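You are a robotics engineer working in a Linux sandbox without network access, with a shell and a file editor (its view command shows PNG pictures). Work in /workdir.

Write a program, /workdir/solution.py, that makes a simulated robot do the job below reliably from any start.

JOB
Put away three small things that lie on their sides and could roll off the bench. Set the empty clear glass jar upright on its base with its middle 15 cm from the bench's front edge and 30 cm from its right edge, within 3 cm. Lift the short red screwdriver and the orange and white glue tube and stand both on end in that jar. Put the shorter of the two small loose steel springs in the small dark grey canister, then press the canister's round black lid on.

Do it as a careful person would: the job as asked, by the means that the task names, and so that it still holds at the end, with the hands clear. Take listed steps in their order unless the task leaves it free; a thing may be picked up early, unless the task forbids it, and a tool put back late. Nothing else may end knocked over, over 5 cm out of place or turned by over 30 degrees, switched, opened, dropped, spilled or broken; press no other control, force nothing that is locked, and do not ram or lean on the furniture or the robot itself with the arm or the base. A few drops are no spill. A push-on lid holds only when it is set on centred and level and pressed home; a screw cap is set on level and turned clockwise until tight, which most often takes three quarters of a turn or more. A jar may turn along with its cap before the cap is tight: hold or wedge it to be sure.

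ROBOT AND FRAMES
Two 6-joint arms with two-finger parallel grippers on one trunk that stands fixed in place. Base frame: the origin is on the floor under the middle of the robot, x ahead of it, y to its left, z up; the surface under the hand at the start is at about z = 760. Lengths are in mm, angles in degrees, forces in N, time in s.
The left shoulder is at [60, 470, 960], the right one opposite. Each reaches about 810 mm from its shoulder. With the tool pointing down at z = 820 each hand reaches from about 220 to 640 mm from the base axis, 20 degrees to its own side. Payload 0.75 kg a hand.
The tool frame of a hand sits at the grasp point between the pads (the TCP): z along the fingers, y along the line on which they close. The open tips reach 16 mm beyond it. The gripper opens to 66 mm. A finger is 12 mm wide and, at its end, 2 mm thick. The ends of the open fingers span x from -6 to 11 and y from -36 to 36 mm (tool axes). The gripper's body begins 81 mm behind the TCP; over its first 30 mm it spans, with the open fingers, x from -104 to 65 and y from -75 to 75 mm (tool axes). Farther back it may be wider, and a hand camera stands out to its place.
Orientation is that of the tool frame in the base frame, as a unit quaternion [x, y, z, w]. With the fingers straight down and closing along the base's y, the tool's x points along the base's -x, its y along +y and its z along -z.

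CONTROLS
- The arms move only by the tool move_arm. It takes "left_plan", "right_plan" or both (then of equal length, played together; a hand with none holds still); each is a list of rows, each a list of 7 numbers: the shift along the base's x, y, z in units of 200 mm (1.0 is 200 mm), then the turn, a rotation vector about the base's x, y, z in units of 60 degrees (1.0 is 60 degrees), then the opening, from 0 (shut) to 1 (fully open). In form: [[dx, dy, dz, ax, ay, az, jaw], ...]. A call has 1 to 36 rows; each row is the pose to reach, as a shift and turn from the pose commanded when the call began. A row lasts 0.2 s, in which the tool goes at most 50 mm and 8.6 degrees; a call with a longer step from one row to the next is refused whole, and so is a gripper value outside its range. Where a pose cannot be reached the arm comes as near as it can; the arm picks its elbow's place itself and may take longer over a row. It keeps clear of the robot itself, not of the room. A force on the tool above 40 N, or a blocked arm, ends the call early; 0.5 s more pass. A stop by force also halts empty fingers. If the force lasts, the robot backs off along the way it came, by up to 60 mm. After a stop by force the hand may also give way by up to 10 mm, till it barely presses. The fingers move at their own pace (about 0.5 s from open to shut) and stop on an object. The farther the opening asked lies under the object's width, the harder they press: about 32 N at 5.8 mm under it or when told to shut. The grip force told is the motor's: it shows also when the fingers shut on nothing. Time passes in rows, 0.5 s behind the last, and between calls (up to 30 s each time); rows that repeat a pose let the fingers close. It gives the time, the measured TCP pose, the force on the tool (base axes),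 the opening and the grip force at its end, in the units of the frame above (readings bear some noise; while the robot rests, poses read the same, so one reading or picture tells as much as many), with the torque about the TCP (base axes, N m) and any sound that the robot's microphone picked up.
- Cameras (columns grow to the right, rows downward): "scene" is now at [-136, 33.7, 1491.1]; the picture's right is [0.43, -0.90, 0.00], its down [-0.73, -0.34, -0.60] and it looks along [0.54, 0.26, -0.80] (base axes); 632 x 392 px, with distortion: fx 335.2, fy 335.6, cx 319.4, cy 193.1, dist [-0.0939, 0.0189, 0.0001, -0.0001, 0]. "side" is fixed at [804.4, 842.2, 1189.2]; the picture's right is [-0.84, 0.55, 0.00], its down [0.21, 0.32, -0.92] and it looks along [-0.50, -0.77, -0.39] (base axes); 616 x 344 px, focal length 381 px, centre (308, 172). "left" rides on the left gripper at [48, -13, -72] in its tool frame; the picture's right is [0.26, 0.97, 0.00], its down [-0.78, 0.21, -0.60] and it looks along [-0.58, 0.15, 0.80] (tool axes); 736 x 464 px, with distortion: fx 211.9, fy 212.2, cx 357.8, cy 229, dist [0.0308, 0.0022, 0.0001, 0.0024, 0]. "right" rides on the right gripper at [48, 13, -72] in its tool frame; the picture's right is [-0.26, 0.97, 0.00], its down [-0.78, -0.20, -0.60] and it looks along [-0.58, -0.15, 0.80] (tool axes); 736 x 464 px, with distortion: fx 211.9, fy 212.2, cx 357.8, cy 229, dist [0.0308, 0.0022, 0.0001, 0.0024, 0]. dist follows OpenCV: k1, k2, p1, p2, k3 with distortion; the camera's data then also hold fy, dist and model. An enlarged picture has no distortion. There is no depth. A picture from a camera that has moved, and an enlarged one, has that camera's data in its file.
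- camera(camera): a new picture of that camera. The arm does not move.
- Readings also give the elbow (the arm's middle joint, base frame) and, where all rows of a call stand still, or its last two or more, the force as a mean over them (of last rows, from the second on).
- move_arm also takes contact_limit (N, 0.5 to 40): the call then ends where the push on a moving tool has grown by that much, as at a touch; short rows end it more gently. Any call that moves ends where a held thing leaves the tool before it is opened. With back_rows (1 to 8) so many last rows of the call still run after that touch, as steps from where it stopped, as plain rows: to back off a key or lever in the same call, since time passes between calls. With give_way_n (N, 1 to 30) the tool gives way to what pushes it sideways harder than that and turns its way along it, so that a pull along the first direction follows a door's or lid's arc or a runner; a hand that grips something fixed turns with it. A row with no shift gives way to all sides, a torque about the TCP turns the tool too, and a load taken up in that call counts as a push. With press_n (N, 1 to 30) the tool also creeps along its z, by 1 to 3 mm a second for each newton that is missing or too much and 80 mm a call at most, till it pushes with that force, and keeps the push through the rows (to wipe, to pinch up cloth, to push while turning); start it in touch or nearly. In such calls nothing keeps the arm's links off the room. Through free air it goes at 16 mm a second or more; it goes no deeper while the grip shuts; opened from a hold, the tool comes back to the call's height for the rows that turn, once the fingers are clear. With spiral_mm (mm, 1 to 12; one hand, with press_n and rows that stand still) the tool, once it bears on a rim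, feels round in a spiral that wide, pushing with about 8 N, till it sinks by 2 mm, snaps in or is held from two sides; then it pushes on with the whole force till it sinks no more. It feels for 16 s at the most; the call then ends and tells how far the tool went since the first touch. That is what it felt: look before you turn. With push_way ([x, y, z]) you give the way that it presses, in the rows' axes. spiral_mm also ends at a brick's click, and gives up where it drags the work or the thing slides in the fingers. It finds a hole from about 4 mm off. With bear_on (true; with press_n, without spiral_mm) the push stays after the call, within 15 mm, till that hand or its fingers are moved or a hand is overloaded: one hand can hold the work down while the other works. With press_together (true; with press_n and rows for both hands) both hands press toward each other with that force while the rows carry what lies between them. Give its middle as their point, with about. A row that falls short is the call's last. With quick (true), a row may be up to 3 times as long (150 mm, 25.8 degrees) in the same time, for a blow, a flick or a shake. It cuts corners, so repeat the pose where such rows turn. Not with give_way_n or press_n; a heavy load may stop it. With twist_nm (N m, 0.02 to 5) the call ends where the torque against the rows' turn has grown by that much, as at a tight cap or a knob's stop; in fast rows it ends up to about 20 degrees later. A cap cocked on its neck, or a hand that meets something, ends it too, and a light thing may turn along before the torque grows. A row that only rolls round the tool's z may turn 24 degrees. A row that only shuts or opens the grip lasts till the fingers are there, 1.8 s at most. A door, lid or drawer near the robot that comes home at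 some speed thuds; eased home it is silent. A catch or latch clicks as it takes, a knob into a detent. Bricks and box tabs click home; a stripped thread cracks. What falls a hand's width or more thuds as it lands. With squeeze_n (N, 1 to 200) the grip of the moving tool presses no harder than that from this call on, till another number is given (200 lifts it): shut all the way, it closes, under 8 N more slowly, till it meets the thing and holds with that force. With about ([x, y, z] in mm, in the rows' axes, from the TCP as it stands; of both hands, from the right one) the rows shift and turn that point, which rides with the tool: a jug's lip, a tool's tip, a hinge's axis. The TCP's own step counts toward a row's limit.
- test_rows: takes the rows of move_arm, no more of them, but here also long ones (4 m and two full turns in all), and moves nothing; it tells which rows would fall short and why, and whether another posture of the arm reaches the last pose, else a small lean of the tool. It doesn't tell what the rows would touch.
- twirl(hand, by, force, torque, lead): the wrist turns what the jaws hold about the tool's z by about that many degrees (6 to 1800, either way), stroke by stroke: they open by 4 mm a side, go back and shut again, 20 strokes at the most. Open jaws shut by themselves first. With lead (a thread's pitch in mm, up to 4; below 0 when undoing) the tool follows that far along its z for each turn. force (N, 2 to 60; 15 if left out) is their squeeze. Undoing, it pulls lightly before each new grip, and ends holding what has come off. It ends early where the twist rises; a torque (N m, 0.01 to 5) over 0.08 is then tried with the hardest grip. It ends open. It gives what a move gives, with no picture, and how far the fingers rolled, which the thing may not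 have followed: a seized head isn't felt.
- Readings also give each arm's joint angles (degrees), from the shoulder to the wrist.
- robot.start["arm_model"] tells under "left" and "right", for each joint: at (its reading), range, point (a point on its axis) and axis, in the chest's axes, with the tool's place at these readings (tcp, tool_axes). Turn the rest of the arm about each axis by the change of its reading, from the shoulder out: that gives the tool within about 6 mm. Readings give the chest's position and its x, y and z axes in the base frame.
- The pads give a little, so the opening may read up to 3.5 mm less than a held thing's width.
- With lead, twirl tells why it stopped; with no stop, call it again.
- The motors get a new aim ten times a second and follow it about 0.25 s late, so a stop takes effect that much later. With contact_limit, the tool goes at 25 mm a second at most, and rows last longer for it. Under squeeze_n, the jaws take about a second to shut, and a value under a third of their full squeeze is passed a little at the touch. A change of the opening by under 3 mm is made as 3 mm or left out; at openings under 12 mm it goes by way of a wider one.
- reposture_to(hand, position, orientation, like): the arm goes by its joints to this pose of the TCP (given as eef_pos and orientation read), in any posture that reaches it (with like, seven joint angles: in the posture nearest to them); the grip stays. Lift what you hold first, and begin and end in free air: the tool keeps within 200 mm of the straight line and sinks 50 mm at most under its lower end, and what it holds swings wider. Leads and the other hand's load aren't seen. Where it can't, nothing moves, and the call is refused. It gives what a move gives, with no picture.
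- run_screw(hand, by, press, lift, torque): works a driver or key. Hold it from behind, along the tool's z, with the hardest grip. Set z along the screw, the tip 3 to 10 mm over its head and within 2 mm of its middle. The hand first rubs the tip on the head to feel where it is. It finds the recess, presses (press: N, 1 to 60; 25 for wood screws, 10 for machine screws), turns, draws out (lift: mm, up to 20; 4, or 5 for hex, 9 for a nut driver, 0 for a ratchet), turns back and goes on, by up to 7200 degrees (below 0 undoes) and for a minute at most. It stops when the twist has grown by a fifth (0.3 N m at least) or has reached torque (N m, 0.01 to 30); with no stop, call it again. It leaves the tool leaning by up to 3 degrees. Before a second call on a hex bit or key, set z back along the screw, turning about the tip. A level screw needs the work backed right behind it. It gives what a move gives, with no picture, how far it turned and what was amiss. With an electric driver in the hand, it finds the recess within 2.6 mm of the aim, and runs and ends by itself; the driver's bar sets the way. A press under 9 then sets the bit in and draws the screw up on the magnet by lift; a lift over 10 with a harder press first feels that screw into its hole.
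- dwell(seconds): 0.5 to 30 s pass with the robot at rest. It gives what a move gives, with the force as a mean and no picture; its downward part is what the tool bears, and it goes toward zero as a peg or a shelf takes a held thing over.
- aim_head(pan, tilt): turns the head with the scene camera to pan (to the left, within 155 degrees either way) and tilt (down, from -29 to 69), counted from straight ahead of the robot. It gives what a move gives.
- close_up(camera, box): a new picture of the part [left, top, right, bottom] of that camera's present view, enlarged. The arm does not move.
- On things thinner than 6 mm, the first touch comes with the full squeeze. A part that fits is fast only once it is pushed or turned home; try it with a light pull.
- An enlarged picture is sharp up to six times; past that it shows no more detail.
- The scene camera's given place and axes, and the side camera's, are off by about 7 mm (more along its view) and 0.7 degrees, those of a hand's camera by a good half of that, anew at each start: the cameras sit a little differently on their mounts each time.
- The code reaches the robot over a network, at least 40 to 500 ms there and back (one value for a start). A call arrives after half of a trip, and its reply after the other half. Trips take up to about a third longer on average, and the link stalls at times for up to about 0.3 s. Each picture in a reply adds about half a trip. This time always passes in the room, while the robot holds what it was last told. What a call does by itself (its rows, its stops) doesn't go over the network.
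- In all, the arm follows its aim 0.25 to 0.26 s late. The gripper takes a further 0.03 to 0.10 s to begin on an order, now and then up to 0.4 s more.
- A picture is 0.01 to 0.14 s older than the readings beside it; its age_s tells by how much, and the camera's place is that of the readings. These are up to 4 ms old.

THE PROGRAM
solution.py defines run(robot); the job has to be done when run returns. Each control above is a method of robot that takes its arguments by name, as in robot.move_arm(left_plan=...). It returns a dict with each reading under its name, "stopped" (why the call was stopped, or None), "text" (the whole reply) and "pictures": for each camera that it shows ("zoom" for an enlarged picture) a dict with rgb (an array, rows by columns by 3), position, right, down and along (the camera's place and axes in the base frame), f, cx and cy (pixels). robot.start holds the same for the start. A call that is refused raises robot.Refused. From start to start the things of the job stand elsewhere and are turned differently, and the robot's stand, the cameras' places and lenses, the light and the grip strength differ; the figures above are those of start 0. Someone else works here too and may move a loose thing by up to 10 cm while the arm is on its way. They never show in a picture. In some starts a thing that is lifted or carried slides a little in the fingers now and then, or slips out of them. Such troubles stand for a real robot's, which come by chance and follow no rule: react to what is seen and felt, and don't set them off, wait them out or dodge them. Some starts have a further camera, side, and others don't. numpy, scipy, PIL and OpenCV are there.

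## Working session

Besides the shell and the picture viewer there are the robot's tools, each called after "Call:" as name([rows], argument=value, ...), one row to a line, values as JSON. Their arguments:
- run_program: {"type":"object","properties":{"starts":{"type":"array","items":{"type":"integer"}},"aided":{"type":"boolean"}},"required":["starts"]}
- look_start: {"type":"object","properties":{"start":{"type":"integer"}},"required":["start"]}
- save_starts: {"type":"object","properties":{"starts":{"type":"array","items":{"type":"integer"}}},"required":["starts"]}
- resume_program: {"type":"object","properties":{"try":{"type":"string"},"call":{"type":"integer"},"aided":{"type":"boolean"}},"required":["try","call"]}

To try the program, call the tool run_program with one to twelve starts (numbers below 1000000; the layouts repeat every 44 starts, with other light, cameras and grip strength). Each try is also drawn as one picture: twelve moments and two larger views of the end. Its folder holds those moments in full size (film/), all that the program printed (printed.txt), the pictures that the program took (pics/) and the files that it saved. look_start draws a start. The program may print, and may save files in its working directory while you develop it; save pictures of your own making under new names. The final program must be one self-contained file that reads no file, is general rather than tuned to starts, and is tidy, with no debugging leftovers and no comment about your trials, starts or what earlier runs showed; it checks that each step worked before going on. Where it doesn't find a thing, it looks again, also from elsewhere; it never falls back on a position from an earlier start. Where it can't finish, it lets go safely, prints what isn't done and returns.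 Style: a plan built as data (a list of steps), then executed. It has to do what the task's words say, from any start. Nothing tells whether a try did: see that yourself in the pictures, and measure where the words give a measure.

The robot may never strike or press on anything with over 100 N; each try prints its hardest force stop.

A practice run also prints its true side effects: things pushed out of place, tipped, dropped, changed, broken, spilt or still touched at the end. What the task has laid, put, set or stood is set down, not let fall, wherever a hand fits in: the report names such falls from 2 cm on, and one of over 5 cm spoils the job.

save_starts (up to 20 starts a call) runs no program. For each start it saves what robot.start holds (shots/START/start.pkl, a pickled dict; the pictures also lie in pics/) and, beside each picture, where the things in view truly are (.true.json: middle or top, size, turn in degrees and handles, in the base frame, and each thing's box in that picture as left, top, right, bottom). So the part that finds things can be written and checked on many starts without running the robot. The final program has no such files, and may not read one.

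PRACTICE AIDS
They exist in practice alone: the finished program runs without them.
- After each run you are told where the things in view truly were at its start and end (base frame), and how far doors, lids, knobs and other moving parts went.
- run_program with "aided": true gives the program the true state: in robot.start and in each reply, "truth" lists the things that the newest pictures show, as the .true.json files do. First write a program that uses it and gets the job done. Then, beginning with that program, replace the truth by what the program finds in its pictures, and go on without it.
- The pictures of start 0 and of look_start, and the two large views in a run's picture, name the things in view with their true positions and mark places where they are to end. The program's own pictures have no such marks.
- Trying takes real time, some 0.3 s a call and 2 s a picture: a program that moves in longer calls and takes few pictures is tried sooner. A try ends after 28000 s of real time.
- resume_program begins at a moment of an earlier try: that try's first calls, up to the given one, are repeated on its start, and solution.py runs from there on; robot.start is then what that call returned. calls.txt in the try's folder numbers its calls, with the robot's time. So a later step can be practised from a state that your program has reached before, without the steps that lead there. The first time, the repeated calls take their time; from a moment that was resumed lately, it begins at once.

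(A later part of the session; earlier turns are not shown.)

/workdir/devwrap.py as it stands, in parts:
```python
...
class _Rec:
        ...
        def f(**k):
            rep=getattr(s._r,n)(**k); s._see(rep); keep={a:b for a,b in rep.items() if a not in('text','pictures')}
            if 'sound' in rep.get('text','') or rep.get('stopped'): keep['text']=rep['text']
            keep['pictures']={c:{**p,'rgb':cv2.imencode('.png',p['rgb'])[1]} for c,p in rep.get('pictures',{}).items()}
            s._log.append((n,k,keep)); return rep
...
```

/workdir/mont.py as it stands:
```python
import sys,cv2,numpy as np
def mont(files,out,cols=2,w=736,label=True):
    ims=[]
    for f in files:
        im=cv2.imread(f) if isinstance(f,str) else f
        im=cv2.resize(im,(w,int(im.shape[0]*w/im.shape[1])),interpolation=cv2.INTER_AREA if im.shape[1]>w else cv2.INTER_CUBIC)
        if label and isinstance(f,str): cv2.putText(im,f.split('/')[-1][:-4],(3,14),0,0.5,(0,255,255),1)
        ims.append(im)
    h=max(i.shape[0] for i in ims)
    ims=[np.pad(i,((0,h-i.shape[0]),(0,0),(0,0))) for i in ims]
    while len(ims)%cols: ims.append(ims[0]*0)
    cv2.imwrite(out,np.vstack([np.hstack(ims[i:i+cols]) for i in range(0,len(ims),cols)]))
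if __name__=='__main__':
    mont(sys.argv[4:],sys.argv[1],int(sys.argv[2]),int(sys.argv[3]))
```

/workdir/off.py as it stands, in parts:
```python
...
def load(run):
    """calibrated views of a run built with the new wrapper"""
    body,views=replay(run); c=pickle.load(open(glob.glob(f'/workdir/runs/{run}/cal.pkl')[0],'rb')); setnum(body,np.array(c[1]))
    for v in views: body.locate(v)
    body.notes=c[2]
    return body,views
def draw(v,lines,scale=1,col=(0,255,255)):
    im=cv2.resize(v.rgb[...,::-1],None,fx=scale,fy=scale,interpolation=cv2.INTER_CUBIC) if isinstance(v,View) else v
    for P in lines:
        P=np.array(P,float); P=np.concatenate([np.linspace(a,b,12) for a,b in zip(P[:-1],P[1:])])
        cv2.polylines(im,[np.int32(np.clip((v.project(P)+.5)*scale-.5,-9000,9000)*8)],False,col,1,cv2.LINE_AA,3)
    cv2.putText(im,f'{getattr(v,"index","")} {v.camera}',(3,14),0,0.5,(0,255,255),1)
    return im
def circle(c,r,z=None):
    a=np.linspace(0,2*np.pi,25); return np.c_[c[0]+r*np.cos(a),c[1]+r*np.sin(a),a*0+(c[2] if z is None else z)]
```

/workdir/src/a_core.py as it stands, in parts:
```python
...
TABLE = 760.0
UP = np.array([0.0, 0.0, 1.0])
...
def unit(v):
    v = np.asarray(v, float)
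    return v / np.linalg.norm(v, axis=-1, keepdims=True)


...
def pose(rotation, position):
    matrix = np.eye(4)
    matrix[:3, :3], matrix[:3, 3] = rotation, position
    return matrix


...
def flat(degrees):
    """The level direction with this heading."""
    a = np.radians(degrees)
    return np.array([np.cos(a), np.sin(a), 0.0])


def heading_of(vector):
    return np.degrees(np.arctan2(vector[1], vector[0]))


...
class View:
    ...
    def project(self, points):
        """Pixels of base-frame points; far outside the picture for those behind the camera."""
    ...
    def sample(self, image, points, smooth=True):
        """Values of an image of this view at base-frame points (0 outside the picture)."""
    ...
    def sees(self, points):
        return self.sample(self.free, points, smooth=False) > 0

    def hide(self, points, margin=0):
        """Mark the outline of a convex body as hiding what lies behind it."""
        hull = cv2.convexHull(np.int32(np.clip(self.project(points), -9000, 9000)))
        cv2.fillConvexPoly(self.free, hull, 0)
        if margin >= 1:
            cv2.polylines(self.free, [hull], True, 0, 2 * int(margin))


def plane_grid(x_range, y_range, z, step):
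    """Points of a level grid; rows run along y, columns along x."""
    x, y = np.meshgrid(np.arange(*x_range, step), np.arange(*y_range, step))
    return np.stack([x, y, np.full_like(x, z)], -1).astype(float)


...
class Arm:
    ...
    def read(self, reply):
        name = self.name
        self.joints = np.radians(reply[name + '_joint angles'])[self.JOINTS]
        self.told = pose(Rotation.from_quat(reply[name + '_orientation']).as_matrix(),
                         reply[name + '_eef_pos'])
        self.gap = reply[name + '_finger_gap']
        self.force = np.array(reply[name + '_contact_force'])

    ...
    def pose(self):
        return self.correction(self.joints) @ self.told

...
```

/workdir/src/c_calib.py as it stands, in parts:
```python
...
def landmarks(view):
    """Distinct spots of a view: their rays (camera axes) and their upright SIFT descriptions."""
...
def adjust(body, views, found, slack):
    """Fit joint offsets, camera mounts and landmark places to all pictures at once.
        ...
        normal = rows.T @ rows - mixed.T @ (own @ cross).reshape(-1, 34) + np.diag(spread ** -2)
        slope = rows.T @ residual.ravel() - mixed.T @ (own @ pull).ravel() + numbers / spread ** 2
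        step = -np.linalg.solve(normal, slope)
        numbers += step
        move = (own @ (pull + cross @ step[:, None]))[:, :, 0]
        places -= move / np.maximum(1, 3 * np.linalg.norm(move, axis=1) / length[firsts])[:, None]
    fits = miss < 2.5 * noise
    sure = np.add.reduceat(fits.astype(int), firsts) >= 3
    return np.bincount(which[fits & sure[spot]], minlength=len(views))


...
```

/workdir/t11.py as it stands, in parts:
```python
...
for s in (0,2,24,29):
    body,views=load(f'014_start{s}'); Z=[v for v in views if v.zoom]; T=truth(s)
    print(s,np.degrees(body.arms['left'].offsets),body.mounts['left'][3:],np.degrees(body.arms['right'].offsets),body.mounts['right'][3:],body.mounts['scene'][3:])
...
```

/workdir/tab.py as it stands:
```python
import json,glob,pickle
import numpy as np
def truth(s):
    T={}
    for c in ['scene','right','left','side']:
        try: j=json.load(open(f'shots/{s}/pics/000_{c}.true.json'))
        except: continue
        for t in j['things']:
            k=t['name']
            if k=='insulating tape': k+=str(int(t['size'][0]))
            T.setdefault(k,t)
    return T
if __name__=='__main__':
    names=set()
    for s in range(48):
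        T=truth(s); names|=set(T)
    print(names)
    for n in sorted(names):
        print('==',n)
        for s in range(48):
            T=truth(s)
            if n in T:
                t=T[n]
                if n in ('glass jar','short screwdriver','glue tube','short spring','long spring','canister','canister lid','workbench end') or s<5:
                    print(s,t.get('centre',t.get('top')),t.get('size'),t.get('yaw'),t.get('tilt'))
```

View /workdir/v/m.png

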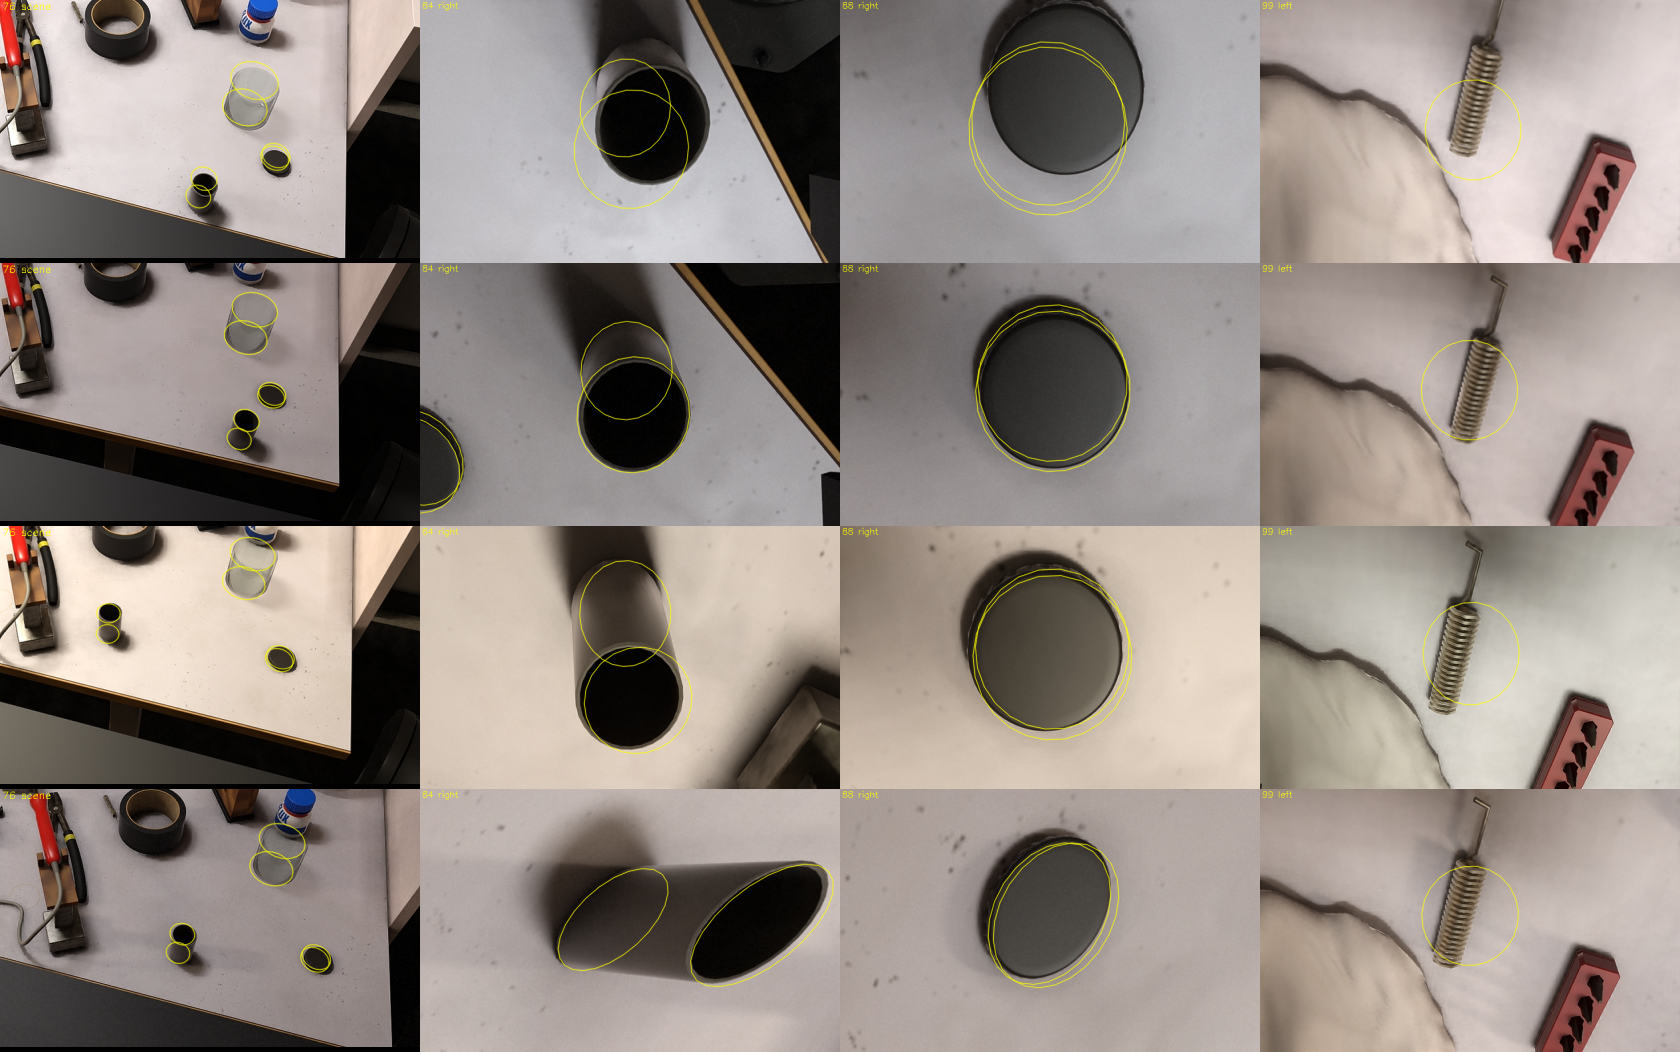

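```bash
cd /workdir; export OMP_NUM_THREADS=1; cat > t12.py <<'E'
exec(open('off.py').read())
import os
from tab import truth
src=open('src/c_calib.py').read().replace("    return np.bincount(which[fits","    body.dbg=(places,sure,np.median(miss/noise),np.linalg.inv(normal),numbers,step)\n    return np.bincount(which[fits"); exec(src)
for s in map(int,sys.argv[1:]):
    body,views=load(f'014_start{s}'); V=[v for v in views if v.index<76 and (v.zoom or v.camera!='scene')]
    fn=f'/tmp/found{s}.pkl'
    if not os.path.exists(fn): pickle.dump([landmarks(v) for v in V],open(fn,'wb'))
    found=pickle.load(open(fn,'rb'))
    for it in range(2):
        c=adjust(body,V,found,0.008); P,sure,m,C,x,step=body.dbg; P=P[sure]
        t=P[(abs(P[:,2]-760)<8)&(P[:,0]>215)&(P[:,0]<790)]
        h=lambda Q:np.percentile(Q[:,2],[10,25,50,75]) if len(Q) else None
        print(s,len(P),'miss %.2f'%m,'table',len(t),h(t[t[:,1]<200]),h(t[(t[:,1]>200)&(t[:,1]<500)]),'mounts',x[11:14],x[25:28],'sd',np.sqrt(np.diag(C))[[11,12,13,25,26,27]].round(2).tolist(),'step',abs(step[11:14]).max().round(3))
    print(np.degrees(x[:8]),np.degrees(x[14:22]),c)
E
python3 t12.py 0 2 24 29
```

```text
0 949 miss 0.68 table 218 [756.7 758.8 761.4 763.9] [756.9 759.2 761.9 764.6] mounts [ 0.5  0.  -3. ] [-3.2  4.1  7. ] sd [0.33, 0.17, 0.14, 0.29, 0.18, 0.18] step 0.002
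0 949 miss 0.68 table 218 [756.7 758.8 761.4 763.8] [756.9 759.1 761.9 764.6] mounts [ 0.5  0.  -3. ] [-3.2  4.1  7. ] sd [0.33, 0.17, 0.14, 0.29, 0.18, 0.18] step 0.001
[-0.5 -0.7  1.2  2.7 -0.5  1.1  0.2 -0.1] [-0.8 -0.3  0.9  1.   2.1 -2.4 -0.  -0.2] [  0  75  79  77  99 102 104 179 121 186 263 125  93  80 263 117  60 107 173  24 196 302  20  41  59  57  61 363 329 197 259 199  30 116  93  16]
2 997 miss 0.62 table 203 [755.7 758.7 760.9 762.9] [758.4 760.3 763.  765.5] mounts [ 1.5 -2.5  0. ] [-5.4  2.7 -5.5] sd [0.33, 0.17, 0.14, 0.34, 0.19, 0.2] step 0.001
2 998 miss 0.62 table 201 [755.8 758.7 761.  762.9] [758.4 760.3 763.  765.5] mounts [ 1.5 -2.5 -0. ] [-5.3  2.7 -5.5] sd [0.33, 0.17, 0.14, 0.34, 0.19, 0.2] step 0.001
[ 0.  -0.2  0.6 -0.4 -1.1  2.1  0.   0.1] [ 0.6 -0.   0.2 -1.6 -0.5 -2.8  0.   0. ] [  0  84  73  64  92  88 128 196 116 211 260 123  94  75 251 123  63 132 186  25 221 322  27  68  48  53  58 388 343 250 307 197  36 136  77  16]
24 1073 miss 0.59 table 186 [756.7 758.2 760.4 764.6] [758.  760.8 763.3 765.4] mounts [-0.7  1.8  2.2] [-1.3  0.7  0.2] sd [0.3, 0.17, 0.14, 0.32, 0.18, 0.18] step 0.001
24 1075 miss 0.59 table 186 [756.7 758.2 760.4 764.6] [758.  760.8 763.3 765.4] mounts [-0.7  1.8  2.2] [-1.3  0.7  0.2] sd [0.3, 0.17, 0.14, 0.32, 0.18, 0.18] step 0.001
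[ 1.   0.  -0.1 -1.3 -1.6 -1.6 -0.   0. ] [-0.7 -0.1 -0.1  0.5  1.3 -2.9 -0.   0.1] [ 26  86 103  92 107 102 132 225 118 218 295 103  92  74 308 136  74 152 184  35 219 321  24  54  60  50  64 391 362 257 307 215  46 139  83  14]
29 1031 miss 0.65 table 178 [756.3 759.3 761.8 765.1] [758.5 761.3 763.6 765.3] mounts [ -2.   -0.8 -12.2] [-1.9 -0.8 -1.6] sd [0.35, 0.16, 0.13, 0.33, 0.15, 0.16] step 0.001
29 1033 miss 0.65 table 177 [756.4 759.1 761.9 764.6] [758.9 761.2 763.6 765.3] mounts [ -2.   -0.8 -12.2] [-1.9 -0.8 -1.6] sd [0.35, 0.16, 0.13, 0.33, 0.15, 0.16] step 0.0
[ 0.3  0.1 -0.2  0.1 -0.6 -0.4 -0.1  0.1] [ 0.4  0.4 -0.5 -2.8  2.   1.9 -0.1 -0. ] [ 19  99  51  81 104 102 125 213 105 231 293 137 102  89 293 164  98 147 200  38 183 267  33  74  66  84  83 298 297 167 260 180  65 169 106  36]
```

```bash
cd /workdir; export OMP_NUM_THREADS=1; cat > t13.py <<'E'
exec(open('off.py').read())
def balanced(view):
    rgb=view.rgb.astype(np.float32); g=plane_grid((240,640),(-140,420),TABLE,6); 
    p=view.sample(rgb,g)[view.sees(g)]
    p=p[p.min(1)>0.6*p.max(1)]; p=p[p.sum(1)>=np.percentile(p.sum(1),50)]
    return rgb/np.median(p,0)
ims=[]
for s in (0,24):
    body,views=load(f'014_start{s}'); V=[v for v in views if v.index<76 and (v.zoom or v.camera!='scene')]
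    t=time.time(); B=[balanced(v) for v in V]
    g=plane_grid((150,850),(-280,620),764,1.0); S=[];W=[]
    for v,b in zip(V,B):
        d=v.place-g; r=np.linalg.norm(d,axis=-1); w=v.sees(g)*(d[...,2]/r)**4*(v.focal[0]/r)**2*(d[...,2]/r>0.55)
        S.append(v.sample(b,g)); W.append(w.astype(np.float32))
    S=np.array(S);W=np.array(W); o=np.argsort(S.sum(-1),0); cw=np.cumsum(np.take_along_axis(W,o,0),0); k=(cw<0.55*cw[-1]).sum(0).clip(0,len(V)-1)
    med=np.take_along_axis(S,np.take_along_axis(o,k[None],0)[...,None],0)[0]; print(time.time()-t)
    ims.append(np.uint8(np.clip(med*210,0,255))[::-1,:,::-1])
mont(ims,'v/m.png',2,700)
E
python3 t13.py
```

```text
3.382788896560669
2.9846200942993164
```

View /workdir/v/m.png

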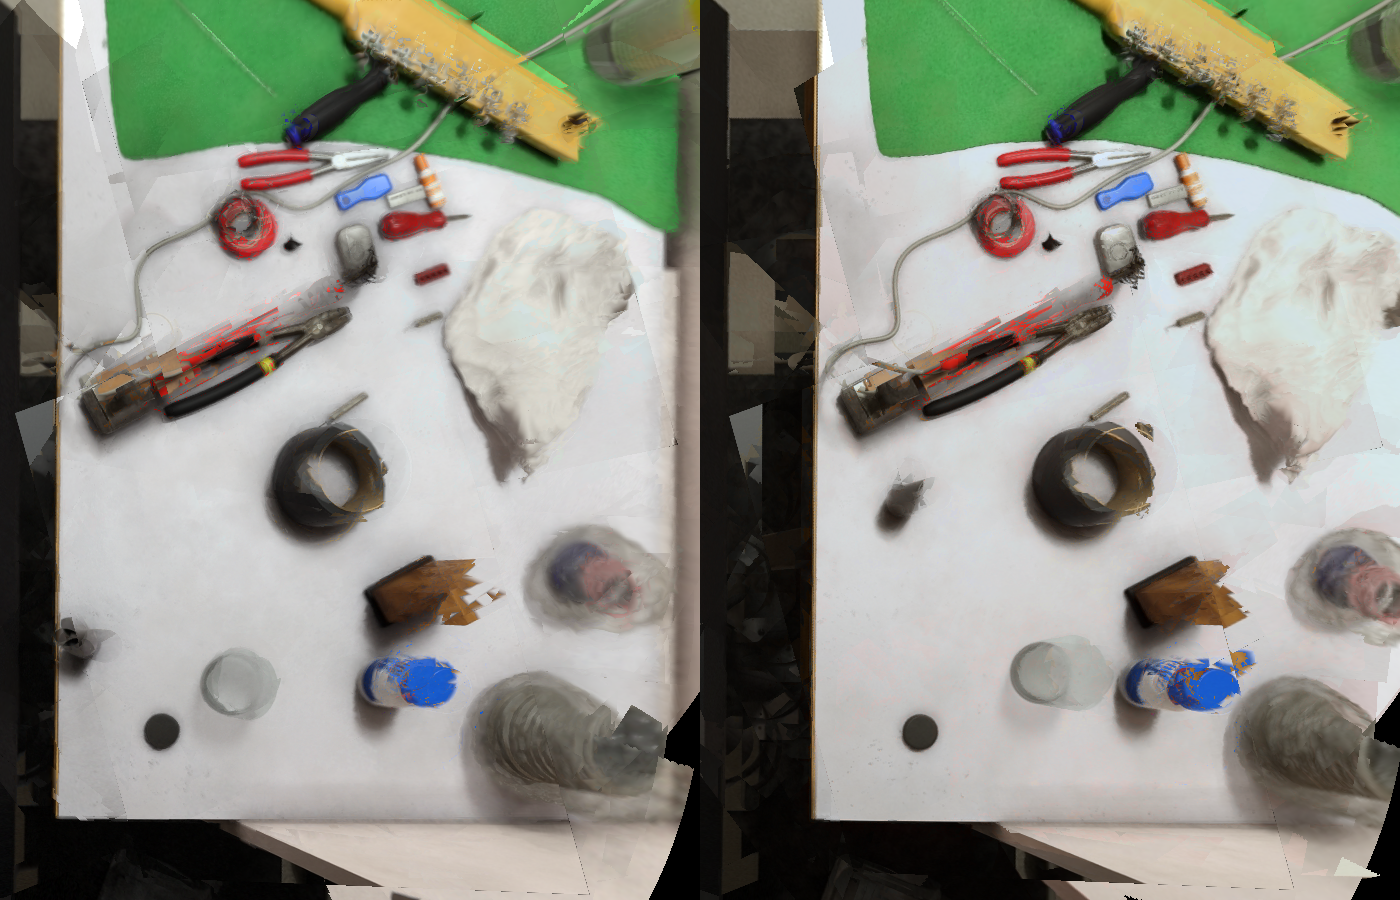

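```bash
cd /workdir; export OMP_NUM_THREADS=1; cat > t14.py <<'E'
exec(open('off.py').read())
body,views=load('014_start2'); Z=[v for v in views if v.zoom]
def strip(v,c,axis,L,W,res):
    axis=unit(axis); n=unit(np.cross(axis,np.array(c)-v.place))
    s,t=np.meshgrid(np.arange(-L,L,res),np.arange(-W,W,res)); im=v.sample(v.rgb,c+s[...,None]*axis+t[...,None]*n)[...,::-1].copy()
    im=np.uint8(255*(im/255.)**.7)
    for k in range(-int(L)//5*5+5,int(L),5):
        x=int((k+L)/res); cv2.line(im,(x,0),(x,12),(255,0,0),1); cv2.putText(im,str(k),(x+2,22),0,.35,(255,0,0),1)
    for k in range(-int(W)//5*5+5,int(W),5):
        y=int((k+W)/res); cv2.line(im,(0,y),(12,y),(255,0,0),1); cv2.putText(im,str(k),(14,y+3),0,.35,(255,0,0),1)
    return im
a=strip(Z[7],np.array([632,403,770.]),flat(8)*np.cos(.12)-UP*.12,55,18,.1)
b=strip(Z[7],np.array([635,441,767.5]),flat(111),36.65,11,1/15)
c=strip(Z[8],np.array([636,304,764.]),flat(21),36.65,9,1/15)
d=strip(Z[9],np.array([556,217,764.]),flat(35),36.65,9,1/15)
cv2.imwrite('v/m.png',np.vstack([x[:,:1098] for x in (a,b,c,d)]))
E
python3 t14.py
```

```text
(no output)
```

View /workdir/v/m.png

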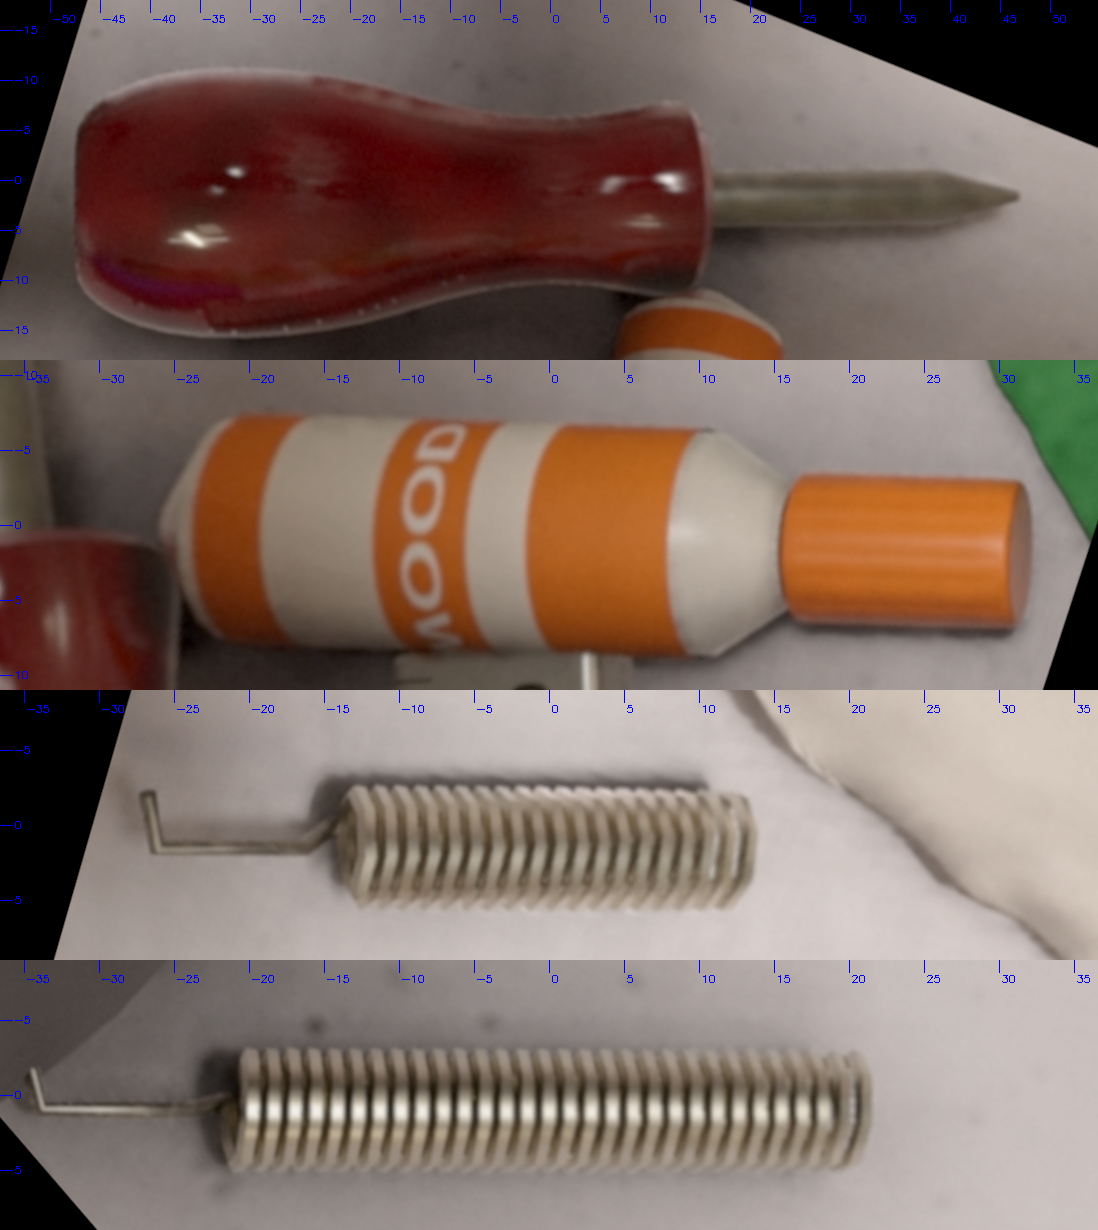

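```bash
cd /workdir; export OMP_NUM_THREADS=1; python3 - <<'E'
s=open('src/a_core.py').read()
s=s.replace('''    def hide(self, points, margin=0):''','''    def scale(self, points):
        """Pixels per mm at these points."""
        return self.focal[0] / np.maximum((points - self.place) @ self.pose[:3, 2], 20)

    def crop(self, point, radius):
        """The part of the view that shows a ball round a point, or None."""
        pixels = self.project(point + radius * np.array(list(itertools.product((-1, 1), repeat=3))))
        low = np.clip(pixels.min(0), 0, self.size).astype(int)
        high = np.clip(pixels.max(0), 0, self.size).astype(int)
        if (high - low).min() < 8:
            return None
        part = copy.copy(self)
        window = slice(low[1], high[1]), slice(low[0], high[0])
        part.rgb, part.free = self.rgb[window].copy(), self.free[window].copy()
        part.middle, part.size = self.middle - low, high - low
        return part

    def hide(self, points, margin=0):''')
open('src/a_core.py','w').write(s)
E
cat > src/d_vision.py <<'E'


# ---------------------------------------------------------------- finding things

def darkness(rgb):
    return -2 * np.log(rgb.mean(-1, dtype=np.float32) + 12)


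def haze(rgb):
    """Darkness, scaled for the faint edges of glass."""
    return 4 * darkness(rgb)


def redness(rgb):
    r, g, b = np.moveaxis(np.float32(rgb), -1, 0)
    return np.clip((r - np.maximum(g, b) - np.abs(g - b)) / (r + 15) * 3.5 - 0.5, 0, 1)


def orangeness(rgb):
    r, g, b = np.moveaxis(np.float32(rgb), -1, 0)
    return np.clip(np.minimum(r - g, 2 * (g - b)) / (r + 15) * 4.5 - 0.5, 0, 1)


FLANK, RIM, SEAM, MOUTH = range(4)


def flank(*profile):
    """Edges along both sides of a profile of (distance along the axis, radius)."""
    along, radius = np.array(profile, float).T
    s = np.linspace(along[0], along[-1], int(min(np.ptp(along) / 3, 12)) + 3)[1:-1]
    slope = np.interp(s + 0.5, along, radius) - np.interp(s - 0.5, along, radius)
    return [(FLANK, a, np.interp(a, along, radius), side, -b, 1)
            for a, b in zip(s, slope) for side in (-1, 1)]


def circle_edge(kind, s, radius, outward=0, count=12):
    """Edges round a circle: a body's end (RIM), a change of paint (SEAM) or an opening (MOUTH)."""
    return [(kind, s, radius, 2 * np.pi * (k + 0.5) / count, outward, kind != SEAM)
            for k in range(count)]


def drum(low, high, radius, count, kind=RIM):
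    return (flank((low, radius), (high, radius)) + circle_edge(kind, low, radius, -1, count)
            + circle_edge(kind, high, radius, 1, count))


class Thing:
    """A body of revolution whose edges show in a tint. Its axis starts at the end to go down."""

    def __init__(self, name, tint, profile, edges, level, lying=None, enough=0.3):
        self.name, self.tint, self.edges = name, tint, np.array(edges, float)
        self.profile = np.array(profile, float)
        self.length, self.radius = self.profile.max(0)
        self.level, self.lying, self.enough = level, lying, enough
        self.middle = self.axis = None

    def at(self, s):
        return self.middle + self.axis * (s - self.length / 2)

    def width(self, s):
        return 2 * np.interp(s, *self.profile.T)

    def resting(self, x, y, heading):
        """Middles and axes of the thing at rest on the bench."""
        x, y, heading = np.broadcast_arrays(x, y, heading)
        height, rise = self.lying or (self.length / 2, np.pi / 2)
        axis = np.stack([np.cos(heading) * np.cos(rise), np.sin(heading) * np.cos(rise),
                         np.full(x.shape, np.sin(rise))], -1)
        return np.stack([x, y, np.full(x.shape, TABLE + height)], -1), axis

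    def outline(self, middles, axes, eye):
        """For each pose: edge points as seen from the eye, their normals, and which ones show."""
        kind, s, radius, angle, axial, radial = self.edges.T
        axes = axes[:, None]
        centres = middles[:, None] + (s - self.length / 2)[:, None] * axes
        along = ((eye - centres) * axes).sum(-1)
        toward = eye - centres - along[..., None] * axes
        across = np.linalg.norm(toward, axis=-1) + 1e-6
        grazing = (radius - axial * along) / across
        angle = np.where(kind == FLANK, angle * np.arccos(np.clip(grazing, -1, 1)), angle)
        toward /= across[..., None]
        out = np.cos(angle)[..., None] * toward + np.sin(angle)[..., None] * np.cross(axes, toward)
        facing_eye = np.cos(angle) * across - radius
        shows = np.select([kind == FLANK, kind == RIM, kind == SEAM],
                          [np.abs(grazing) < 1, (facing_eye > 0) != (axial * along > 0),
                           facing_eye > 0.3 * np.hypot(along, across)], True)
        return centres + radius[:, None] * out, axial[:, None] * axes + radial[:, None] * out, shows


def soft(contrast):
    return contrast / (np.abs(contrast) + 0.4)


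def match(thing, parts, middles, axes, reach):
    """Mean contrast across the thing's edges, for each pose, over (view, tint image) pairs."""
    total, weight = 0, 1e-9
    for view, image in parts:
        points, normals, shows = thing.outline(middles, axes, view.place)
        both = points + np.array([-reach, reach])[:, None, None, None] * normals
        inside, outside = view.sample(image, both)
        shows = shows & view.sees(points)
        total = total + (soft(inside - outside) * shows).sum(1)
        weight = weight + np.maximum(shows.sum(1), 0.3 * len(thing.edges))
    return total / weight


def fit(thing, views, place, start, steps, reaches=(3.0, 1.2, 0.5)):
    """Climb to the numbers whose pose, place(numbers), matches the views best."""
    numbers = np.array(start, float)
    middle = place(numbers[None])[0][0]
    crops = [view.crop(middle, np.hypot(thing.length / 2, thing.radius) + 20) for view in views]
    crops = [(view, thing.tint(view.rgb)) for view in crops if view is not None]
    if not crops:
        return numbers, 0.0
    moves = np.array([m for m in itertools.product((0, -1, 1), repeat=len(numbers))
                      if np.count_nonzero(m) <= 2]) * steps
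    for reach in reaches:
        parts = [(view, cv2.GaussianBlur(image, None, max(0.6 * reach * view.scale(middle), 0.5)))
                 for view, image in crops]
        for size in (reach, reach / 2.5):
            for _ in range(8):
                scores = match(thing, parts, *place(numbers + size * moves), reach)
                numbers = numbers + size * moves[scores.argmax()]
                if scores.argmax() == 0:
                    break
    return numbers, scores.max()


def best_views(views, point, count):
    """The views that show a point most closely and steeply."""
    worth = [view.sees(point[None])[0] * view.scale(point) * unit(view.place - point)[2]
             for view in views]
    return [views[k] for k in np.argsort(worth)[::-1][:count] if worth[k] > 0]


def top_view(views, grid):
    """Colours of a level grid: the median over the views, of which steep ones count most."""
    colours, weights = [], []
    for view in views:
        steep = unit(view.place - grid)[..., 2]
        weight = view.sees(grid) * (steep > 0.5) * steep ** 4 * np.minimum(view.scale(grid), 1.5) ** 2
        colours.append(np.uint8(np.clip(view.sample(view.rgb, grid) * view.gain, 0, 255)))
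        weights.append(np.float32(weight))
    colours, weights = np.array(colours), np.array(weights)
    order = np.argsort(colours.sum(-1, dtype=np.uint16), 0)
    running = np.cumsum(np.take_along_axis(weights, order, 0), 0)
    median = np.take_along_axis(order, (running < 0.55 * running[-1]).sum(0)[None], 0)
    return np.take_along_axis(colours, median[..., None], 0)[0], running[-1] > 0


def guesses(thing, views, x_range, y_range, count, step=1.5):
    """Likely (x, y, heading) of a thing at rest, from a top view."""
    grid = plane_grid(x_range, y_range, TABLE + thing.level, step)
    colours, seen = top_view(views, grid)
    pad = int(thing.length / step) + 20
    image = np.pad(cv2.GaussianBlur(thing.tint(colours), None, 0.8), pad, 'edge')
    rows, columns = seen.shape
    best, turned = np.full(seen.shape, -1.0), np.zeros(seen.shape)
    for heading in np.radians(np.arange(0, 360, 10) if thing.lying else [0]):
        middle, axis = thing.resting(np.zeros(1), 0, heading)
        points, normals, shows = (a[0] for a in thing.outline(middle, axis, np.array([1, 1, 1e5])))
        ends = (points[:, :2] + np.array([-2, 2])[:, None, None] * normals[:, :2])[:, shows]
        score = np.zeros(seen.shape, np.float32)
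        for (x0, y0), (x1, y1) in zip(*(np.round(ends / step).astype(int) + pad)):
            score += soft(image[y0:y0 + rows, x0:x0 + columns] - image[y1:y1 + rows, x1:x1 + columns])
        score /= shows.sum()
        turned[score > best] = heading
        best = np.maximum(best, score)
    peaks = np.argwhere(seen & (best == ndimage.maximum_filter(best, 11)))
    peaks = peaks[np.argsort(-best[tuple(peaks.T)])[:count]]
    return [(*grid[r, c, :2], turned[r, c]) for r, c in peaks]


def fit_resting(thing, views, guess, reaches=(3.0, 1.2, 0.5)):
    """Middle, axis and match of a thing at rest near a guess of (x, y, heading)."""
    count = 3 if thing.lying else 2
    place = lambda n: thing.resting(n[:, 0], n[:, 1], n[:, 2] if thing.lying else 0)
    steps = np.array([1, 1, 2.5 / thing.length])[:count]
    numbers, score = fit(thing, views, place, guess[:count], steps, reaches)
    middle, axis = place(numbers[None])
    return middle[0], axis[0], score


def search(thing, views, x_range, y_range, count=6):
    """Fitted (middle, axis, match) for the likely places of a thing, the best first."""
    fits = [fit_resting(thing, best_views(views, np.array([x, y, TABLE + thing.level]), 8),
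                        (x, y, heading), (2.5, 1.2))
            for x, y, heading in guesses(thing, views, x_range, y_range, count)]
    return sorted(fits, key=lambda found: -found[2])


HANDLE = [(0, 8.5), (2, 10), (6, 12), (12, 13.3), (16, 13.4), (24, 12.6), (32, 10.8), (40, 8.8),
          (47, 8.1), (54, 8.8), (59, 9.6), (62, 9)]


def things():
    return {
        'jar': Thing('glass jar', haze, [(0, 31), (65, 31)], drum(0, 65, 31, 32), 3),
        'canister': Thing('canister', darkness, [(0, 15.5), (49, 15.5)],
                          drum(0, 48.5, 15.5, 12) + circle_edge(MOUTH, 48.5, 14.2, count=36), 49),
        'lid': Thing('canister lid', darkness, [(0, 18), (7, 18)], drum(0, 6.7, 17.7, 36), 5),
        'screwdriver': Thing('screwdriver', redness, HANDLE + [(62.5, 2.7), (86, 2.7), (94, 0.5)],
                             flank(*HANDLE) + circle_edge(RIM, 0, 8.5, -1)
                             + circle_edge(RIM, 62, 9, 1), 11, lying=(10.2, -0.1)),
        'tube': Thing('glue tube', orangeness,
                      [(0, 4.9), (15, 4.9), (20, 7.5), (53, 7.5), (57.3, 1.5)],
                      drum(0, 15, 4.9, 8) + drum(22.3, 31.3, 7.5, 10, SEAM)
                      + drum(34.8, 40.8, 7.5, 10, SEAM) + drum(48, 52.8, 7.5, 10, SEAM),
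                      10, lying=(7.5, 0)),
        'spring': Thing('short spring', darkness, [(0, 4), (26.5, 4)], drum(0, 26.5, 4, 4),
                        4, lying=(4.3, 0))}
E
cat >> off.py <<'E'
def whiten(views):
    g=plane_grid((240,640),(-140,420),TABLE,6)
    for v in views:
        p=v.sample(v.rgb,g)[v.sees(g)].astype(float)
        p=p[p.min(1)>0.6*p.max(1)] if len(p) else p
        v.gain=200/np.median(p[p.sum(1)>=np.percentile(p.sum(1),50)],0) if len(p)>20 else np.ones(3)
def dots(v,thing,m,a,im=None,scale=1):
    im=draw(v,[],scale) if im is None else im
    P,_,sh=thing.outline(m[None],a[None],v.place)
    for p in (v.project(P[0][sh[0]])+.5)*scale-.5: cv2.circle(im,tuple(np.int32(np.clip(p,-9000,9000)*8).tolist()),12,(0,255,255),-1,cv2.LINE_AA,3)
    return im
E
cat > t15.py <<'E'
exec(open('off.py').read())
from tab import truth
N={'jar':'glass jar','canister':'canister','lid':'canister lid','screwdriver':'short screwdriver','tube':'glue tube','spring':'short spring'}
for s in map(int,sys.argv[1:]):
    body,views=load(f'014_start{s}'); whiten(views); V=[v for v in views if v.index<76 and (v.zoom or v.camera!='scene')]; T=truth(s); TH=things()
    for n,th in TH.items():
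        t=time.time(); F=search(th,V,(200,760),(-260,580)); c=np.array(T[N[n]]['centre'])
        print(s,n,'%.1fs'%(time.time()-t),' | '.join('%s %.0f %.2f'%((m-c)[:2].round(1).tolist(),heading_of(a),sc) for m,a,sc in F[:4 if n!='spring' else 6]))
E
python3 t15.py 0 24
```

```text
0 jar 2.0s [155.4, 72.0] 0 0.53 | [157.6, 85.5] 0 0.45 | [2.7, 455.8] 0 0.43 | [57.3, 181.2] 0 0.35
0 canister 1.6s [-6.2, -2.2] 0 0.45 | [267.5, 371.8] 0 0.30 | [71.0, -92.2] 0 0.29 | [259.8, 362.8] 0 0.28
0 lid 1.7s [-9.0, -2.0] 0 0.76 | [226.3, 505.2] 0 0.42 | [174.7, 276.0] 0 0.33 | [-91.5, 79.3] 0 0.30
0 screwdriver 2.0s [-6.2, -4.5] 7 0.54 | [-35.6, -6.3] -169 0.26 | [-59.9, -10.0] -175 0.25 | [-145.4, 60.0] 0 0.24
0 tube 2.2s [-7.5, -2.0] -68 0.53 | [-0.5, -19.3] 113 0.26 | [-296.8, -211.0] 21 0.07 | [-297.1, -211.3] 20 0.07
0 spring 1.8s [-61.0, -293.2] -60 0.74 | [102.2, 162.3] -27 0.66 | [-240.5, -91.5] -160 0.60 | [-107.8, 187.0] 35 0.53 | [-224.4, -45.5] 23 0.51 | [-151.5, -21.0] -162 0.51
24 jar 1.5s [0.7, -3.0] 0 0.76 | [-36.5, 446.5] 0 0.42 | [-169.2, 263.0] 0 0.40 | [-146.2, 267.3] 0 0.35
24 canister 1.6s [2.0, -2.3] 0 0.72 | [17.7, -234.2] 0 0.30 | [-38.2, 72.8] 0 0.27 | [215.6, 230.2] 0 0.26
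24 lid 1.5s [-0.5, -2.8] 0 0.80 | [222.2, 117.7] 0 0.45 | [237.0, 506.3] 0 0.37 | [-20.5, 225.3] 0 0.36
24 screwdriver 1.9s [4.8, -3.7] 7 0.51 | [-21.9, -3.8] -170 0.26 | [-140.3, 62.7] -2 0.25 | [-52.8, -9.7] -175 0.23
24 tube 2.2s [3.0, -1.0] -68 0.47 | [10.0, -18.3] 112 0.21 | [-1.8, 15.0] 101 0.21 | [-372.9, 68.5] 93 0.05
24 spring 1.8s [-50.5, -291.5] 120 0.75 | [-226.3, -88.8] 23 0.69 | [-6.5, 145.2] 109 0.67 | [32.0, -55.5] 117 0.64 | [120.5, 162.3] 153 0.61 | [41.3, 205.5] -21 0.43
```

```bash
cd /workdir; export OMP_NUM_THREADS=1; cat > t16.py <<'E'
exec(open('off.py').read())
from tab import truth
ims=[]
for s in (0,2,4,7,10,24,29,36):
    body,views=load(f'014_start{s}'); whiten(views); V=[v for v in views if v.index<76 and (v.zoom or v.camera!='scene')]; T=truth(s)
    for c in ('left','right','scene'):
        G=np.array([200/v.gain for v in views if v.camera==c]); print(s,c,np.percentile(G[:,1],[0,25,75,100]),(G[:,0]/G[:,1]).mean().round(2),(G[:,0]/G[:,1]).std().round(3),(G[:,2]/G[:,1]).mean().round(2),end=' | ')
    print()
    j=np.array(T['glass jar']['centre']); col,_=top_view(V,plane_grid((j[0]-60,j[0]+60),(j[1]-60,j[1]+60),763,.6)); f=np.log(np.float32(col)+1)
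    ims.append(np.vstack([col[...,::-1],np.uint8(np.clip(128+1500*(f[...,1]-f[...,0]),0,255))[...,None].repeat(3,2)]))
mont(ims,'v/m.png',8,200)
E
python3 t16.py
```

```text
0 left [134.  193.  218.6 240. ] 1.07 0.007 0.99 | 0 right [173.  190.5 207.8 227. ] 1.01 0.004 1.02 | 0 scene [209.  219.5 233.5 238. ] 1.04 0.002 0.99 | 
2 left [ 76.  167.  187.5 220. ] 1.08 0.024 0.97 | 2 right [151.  193.3 207.  217. ] 1.02 0.006 1.01 | 2 scene [163.  167.5 222.5 227. ] 1.06 0.01 1.0 | 
4 left [ 91.  211.2 236.5 253. ] 1.02 0.017 1.01 | 4 right [178.  210.  228.8 248. ] 1.05 0.008 0.99 | 4 scene [191.  196.  220.5 223. ] 1.03 0.002 0.99 | 
7 left [155.5 192.  207.  230. ] 1.04 0.011 1.03 | 7 right [192.  203.8 215.5 250. ] 1.05 0.008 1.03 | 7 scene [200.  205.2 235.  235. ] 1.06 0.002 1.01 | 
10 left [111.  189.2 208.5 219. ] 1.07 0.011 1.02 | 10 right [169.  197.2 214.  233. ] 1.07 0.005 1.02 | 10 scene [175. 181. 232. 236.] 1.06 0.004 1.01 | 
24 left [ 94.  198.2 227.  249. ] 1.02 0.028 0.95 | 24 right [202.  212.2 233.5 254. ] 1.06 0.028 0.93 | 24 scene [227.  233.5 255.  255. ] 1.03 0.035 0.97 | 
29 left [133.  199.3 215.8 238. ] 1.07 0.011 0.97 | 29 right [153.  195.3 215.5 233. ] 1.06 0.005 0.98 | 29 scene [147. 156. 195. 199.] 1.06 0.013 1.0 | 
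36 left [138.  201.  221.5 242. ] 1.05 0.008 1.02 | 36 right [193.  217.  230.5 255. ] 1.04 0.019 1.01 | 36 scene [197.  203.5 241.  242. ] 1.07 0.011 0.99 | 
```

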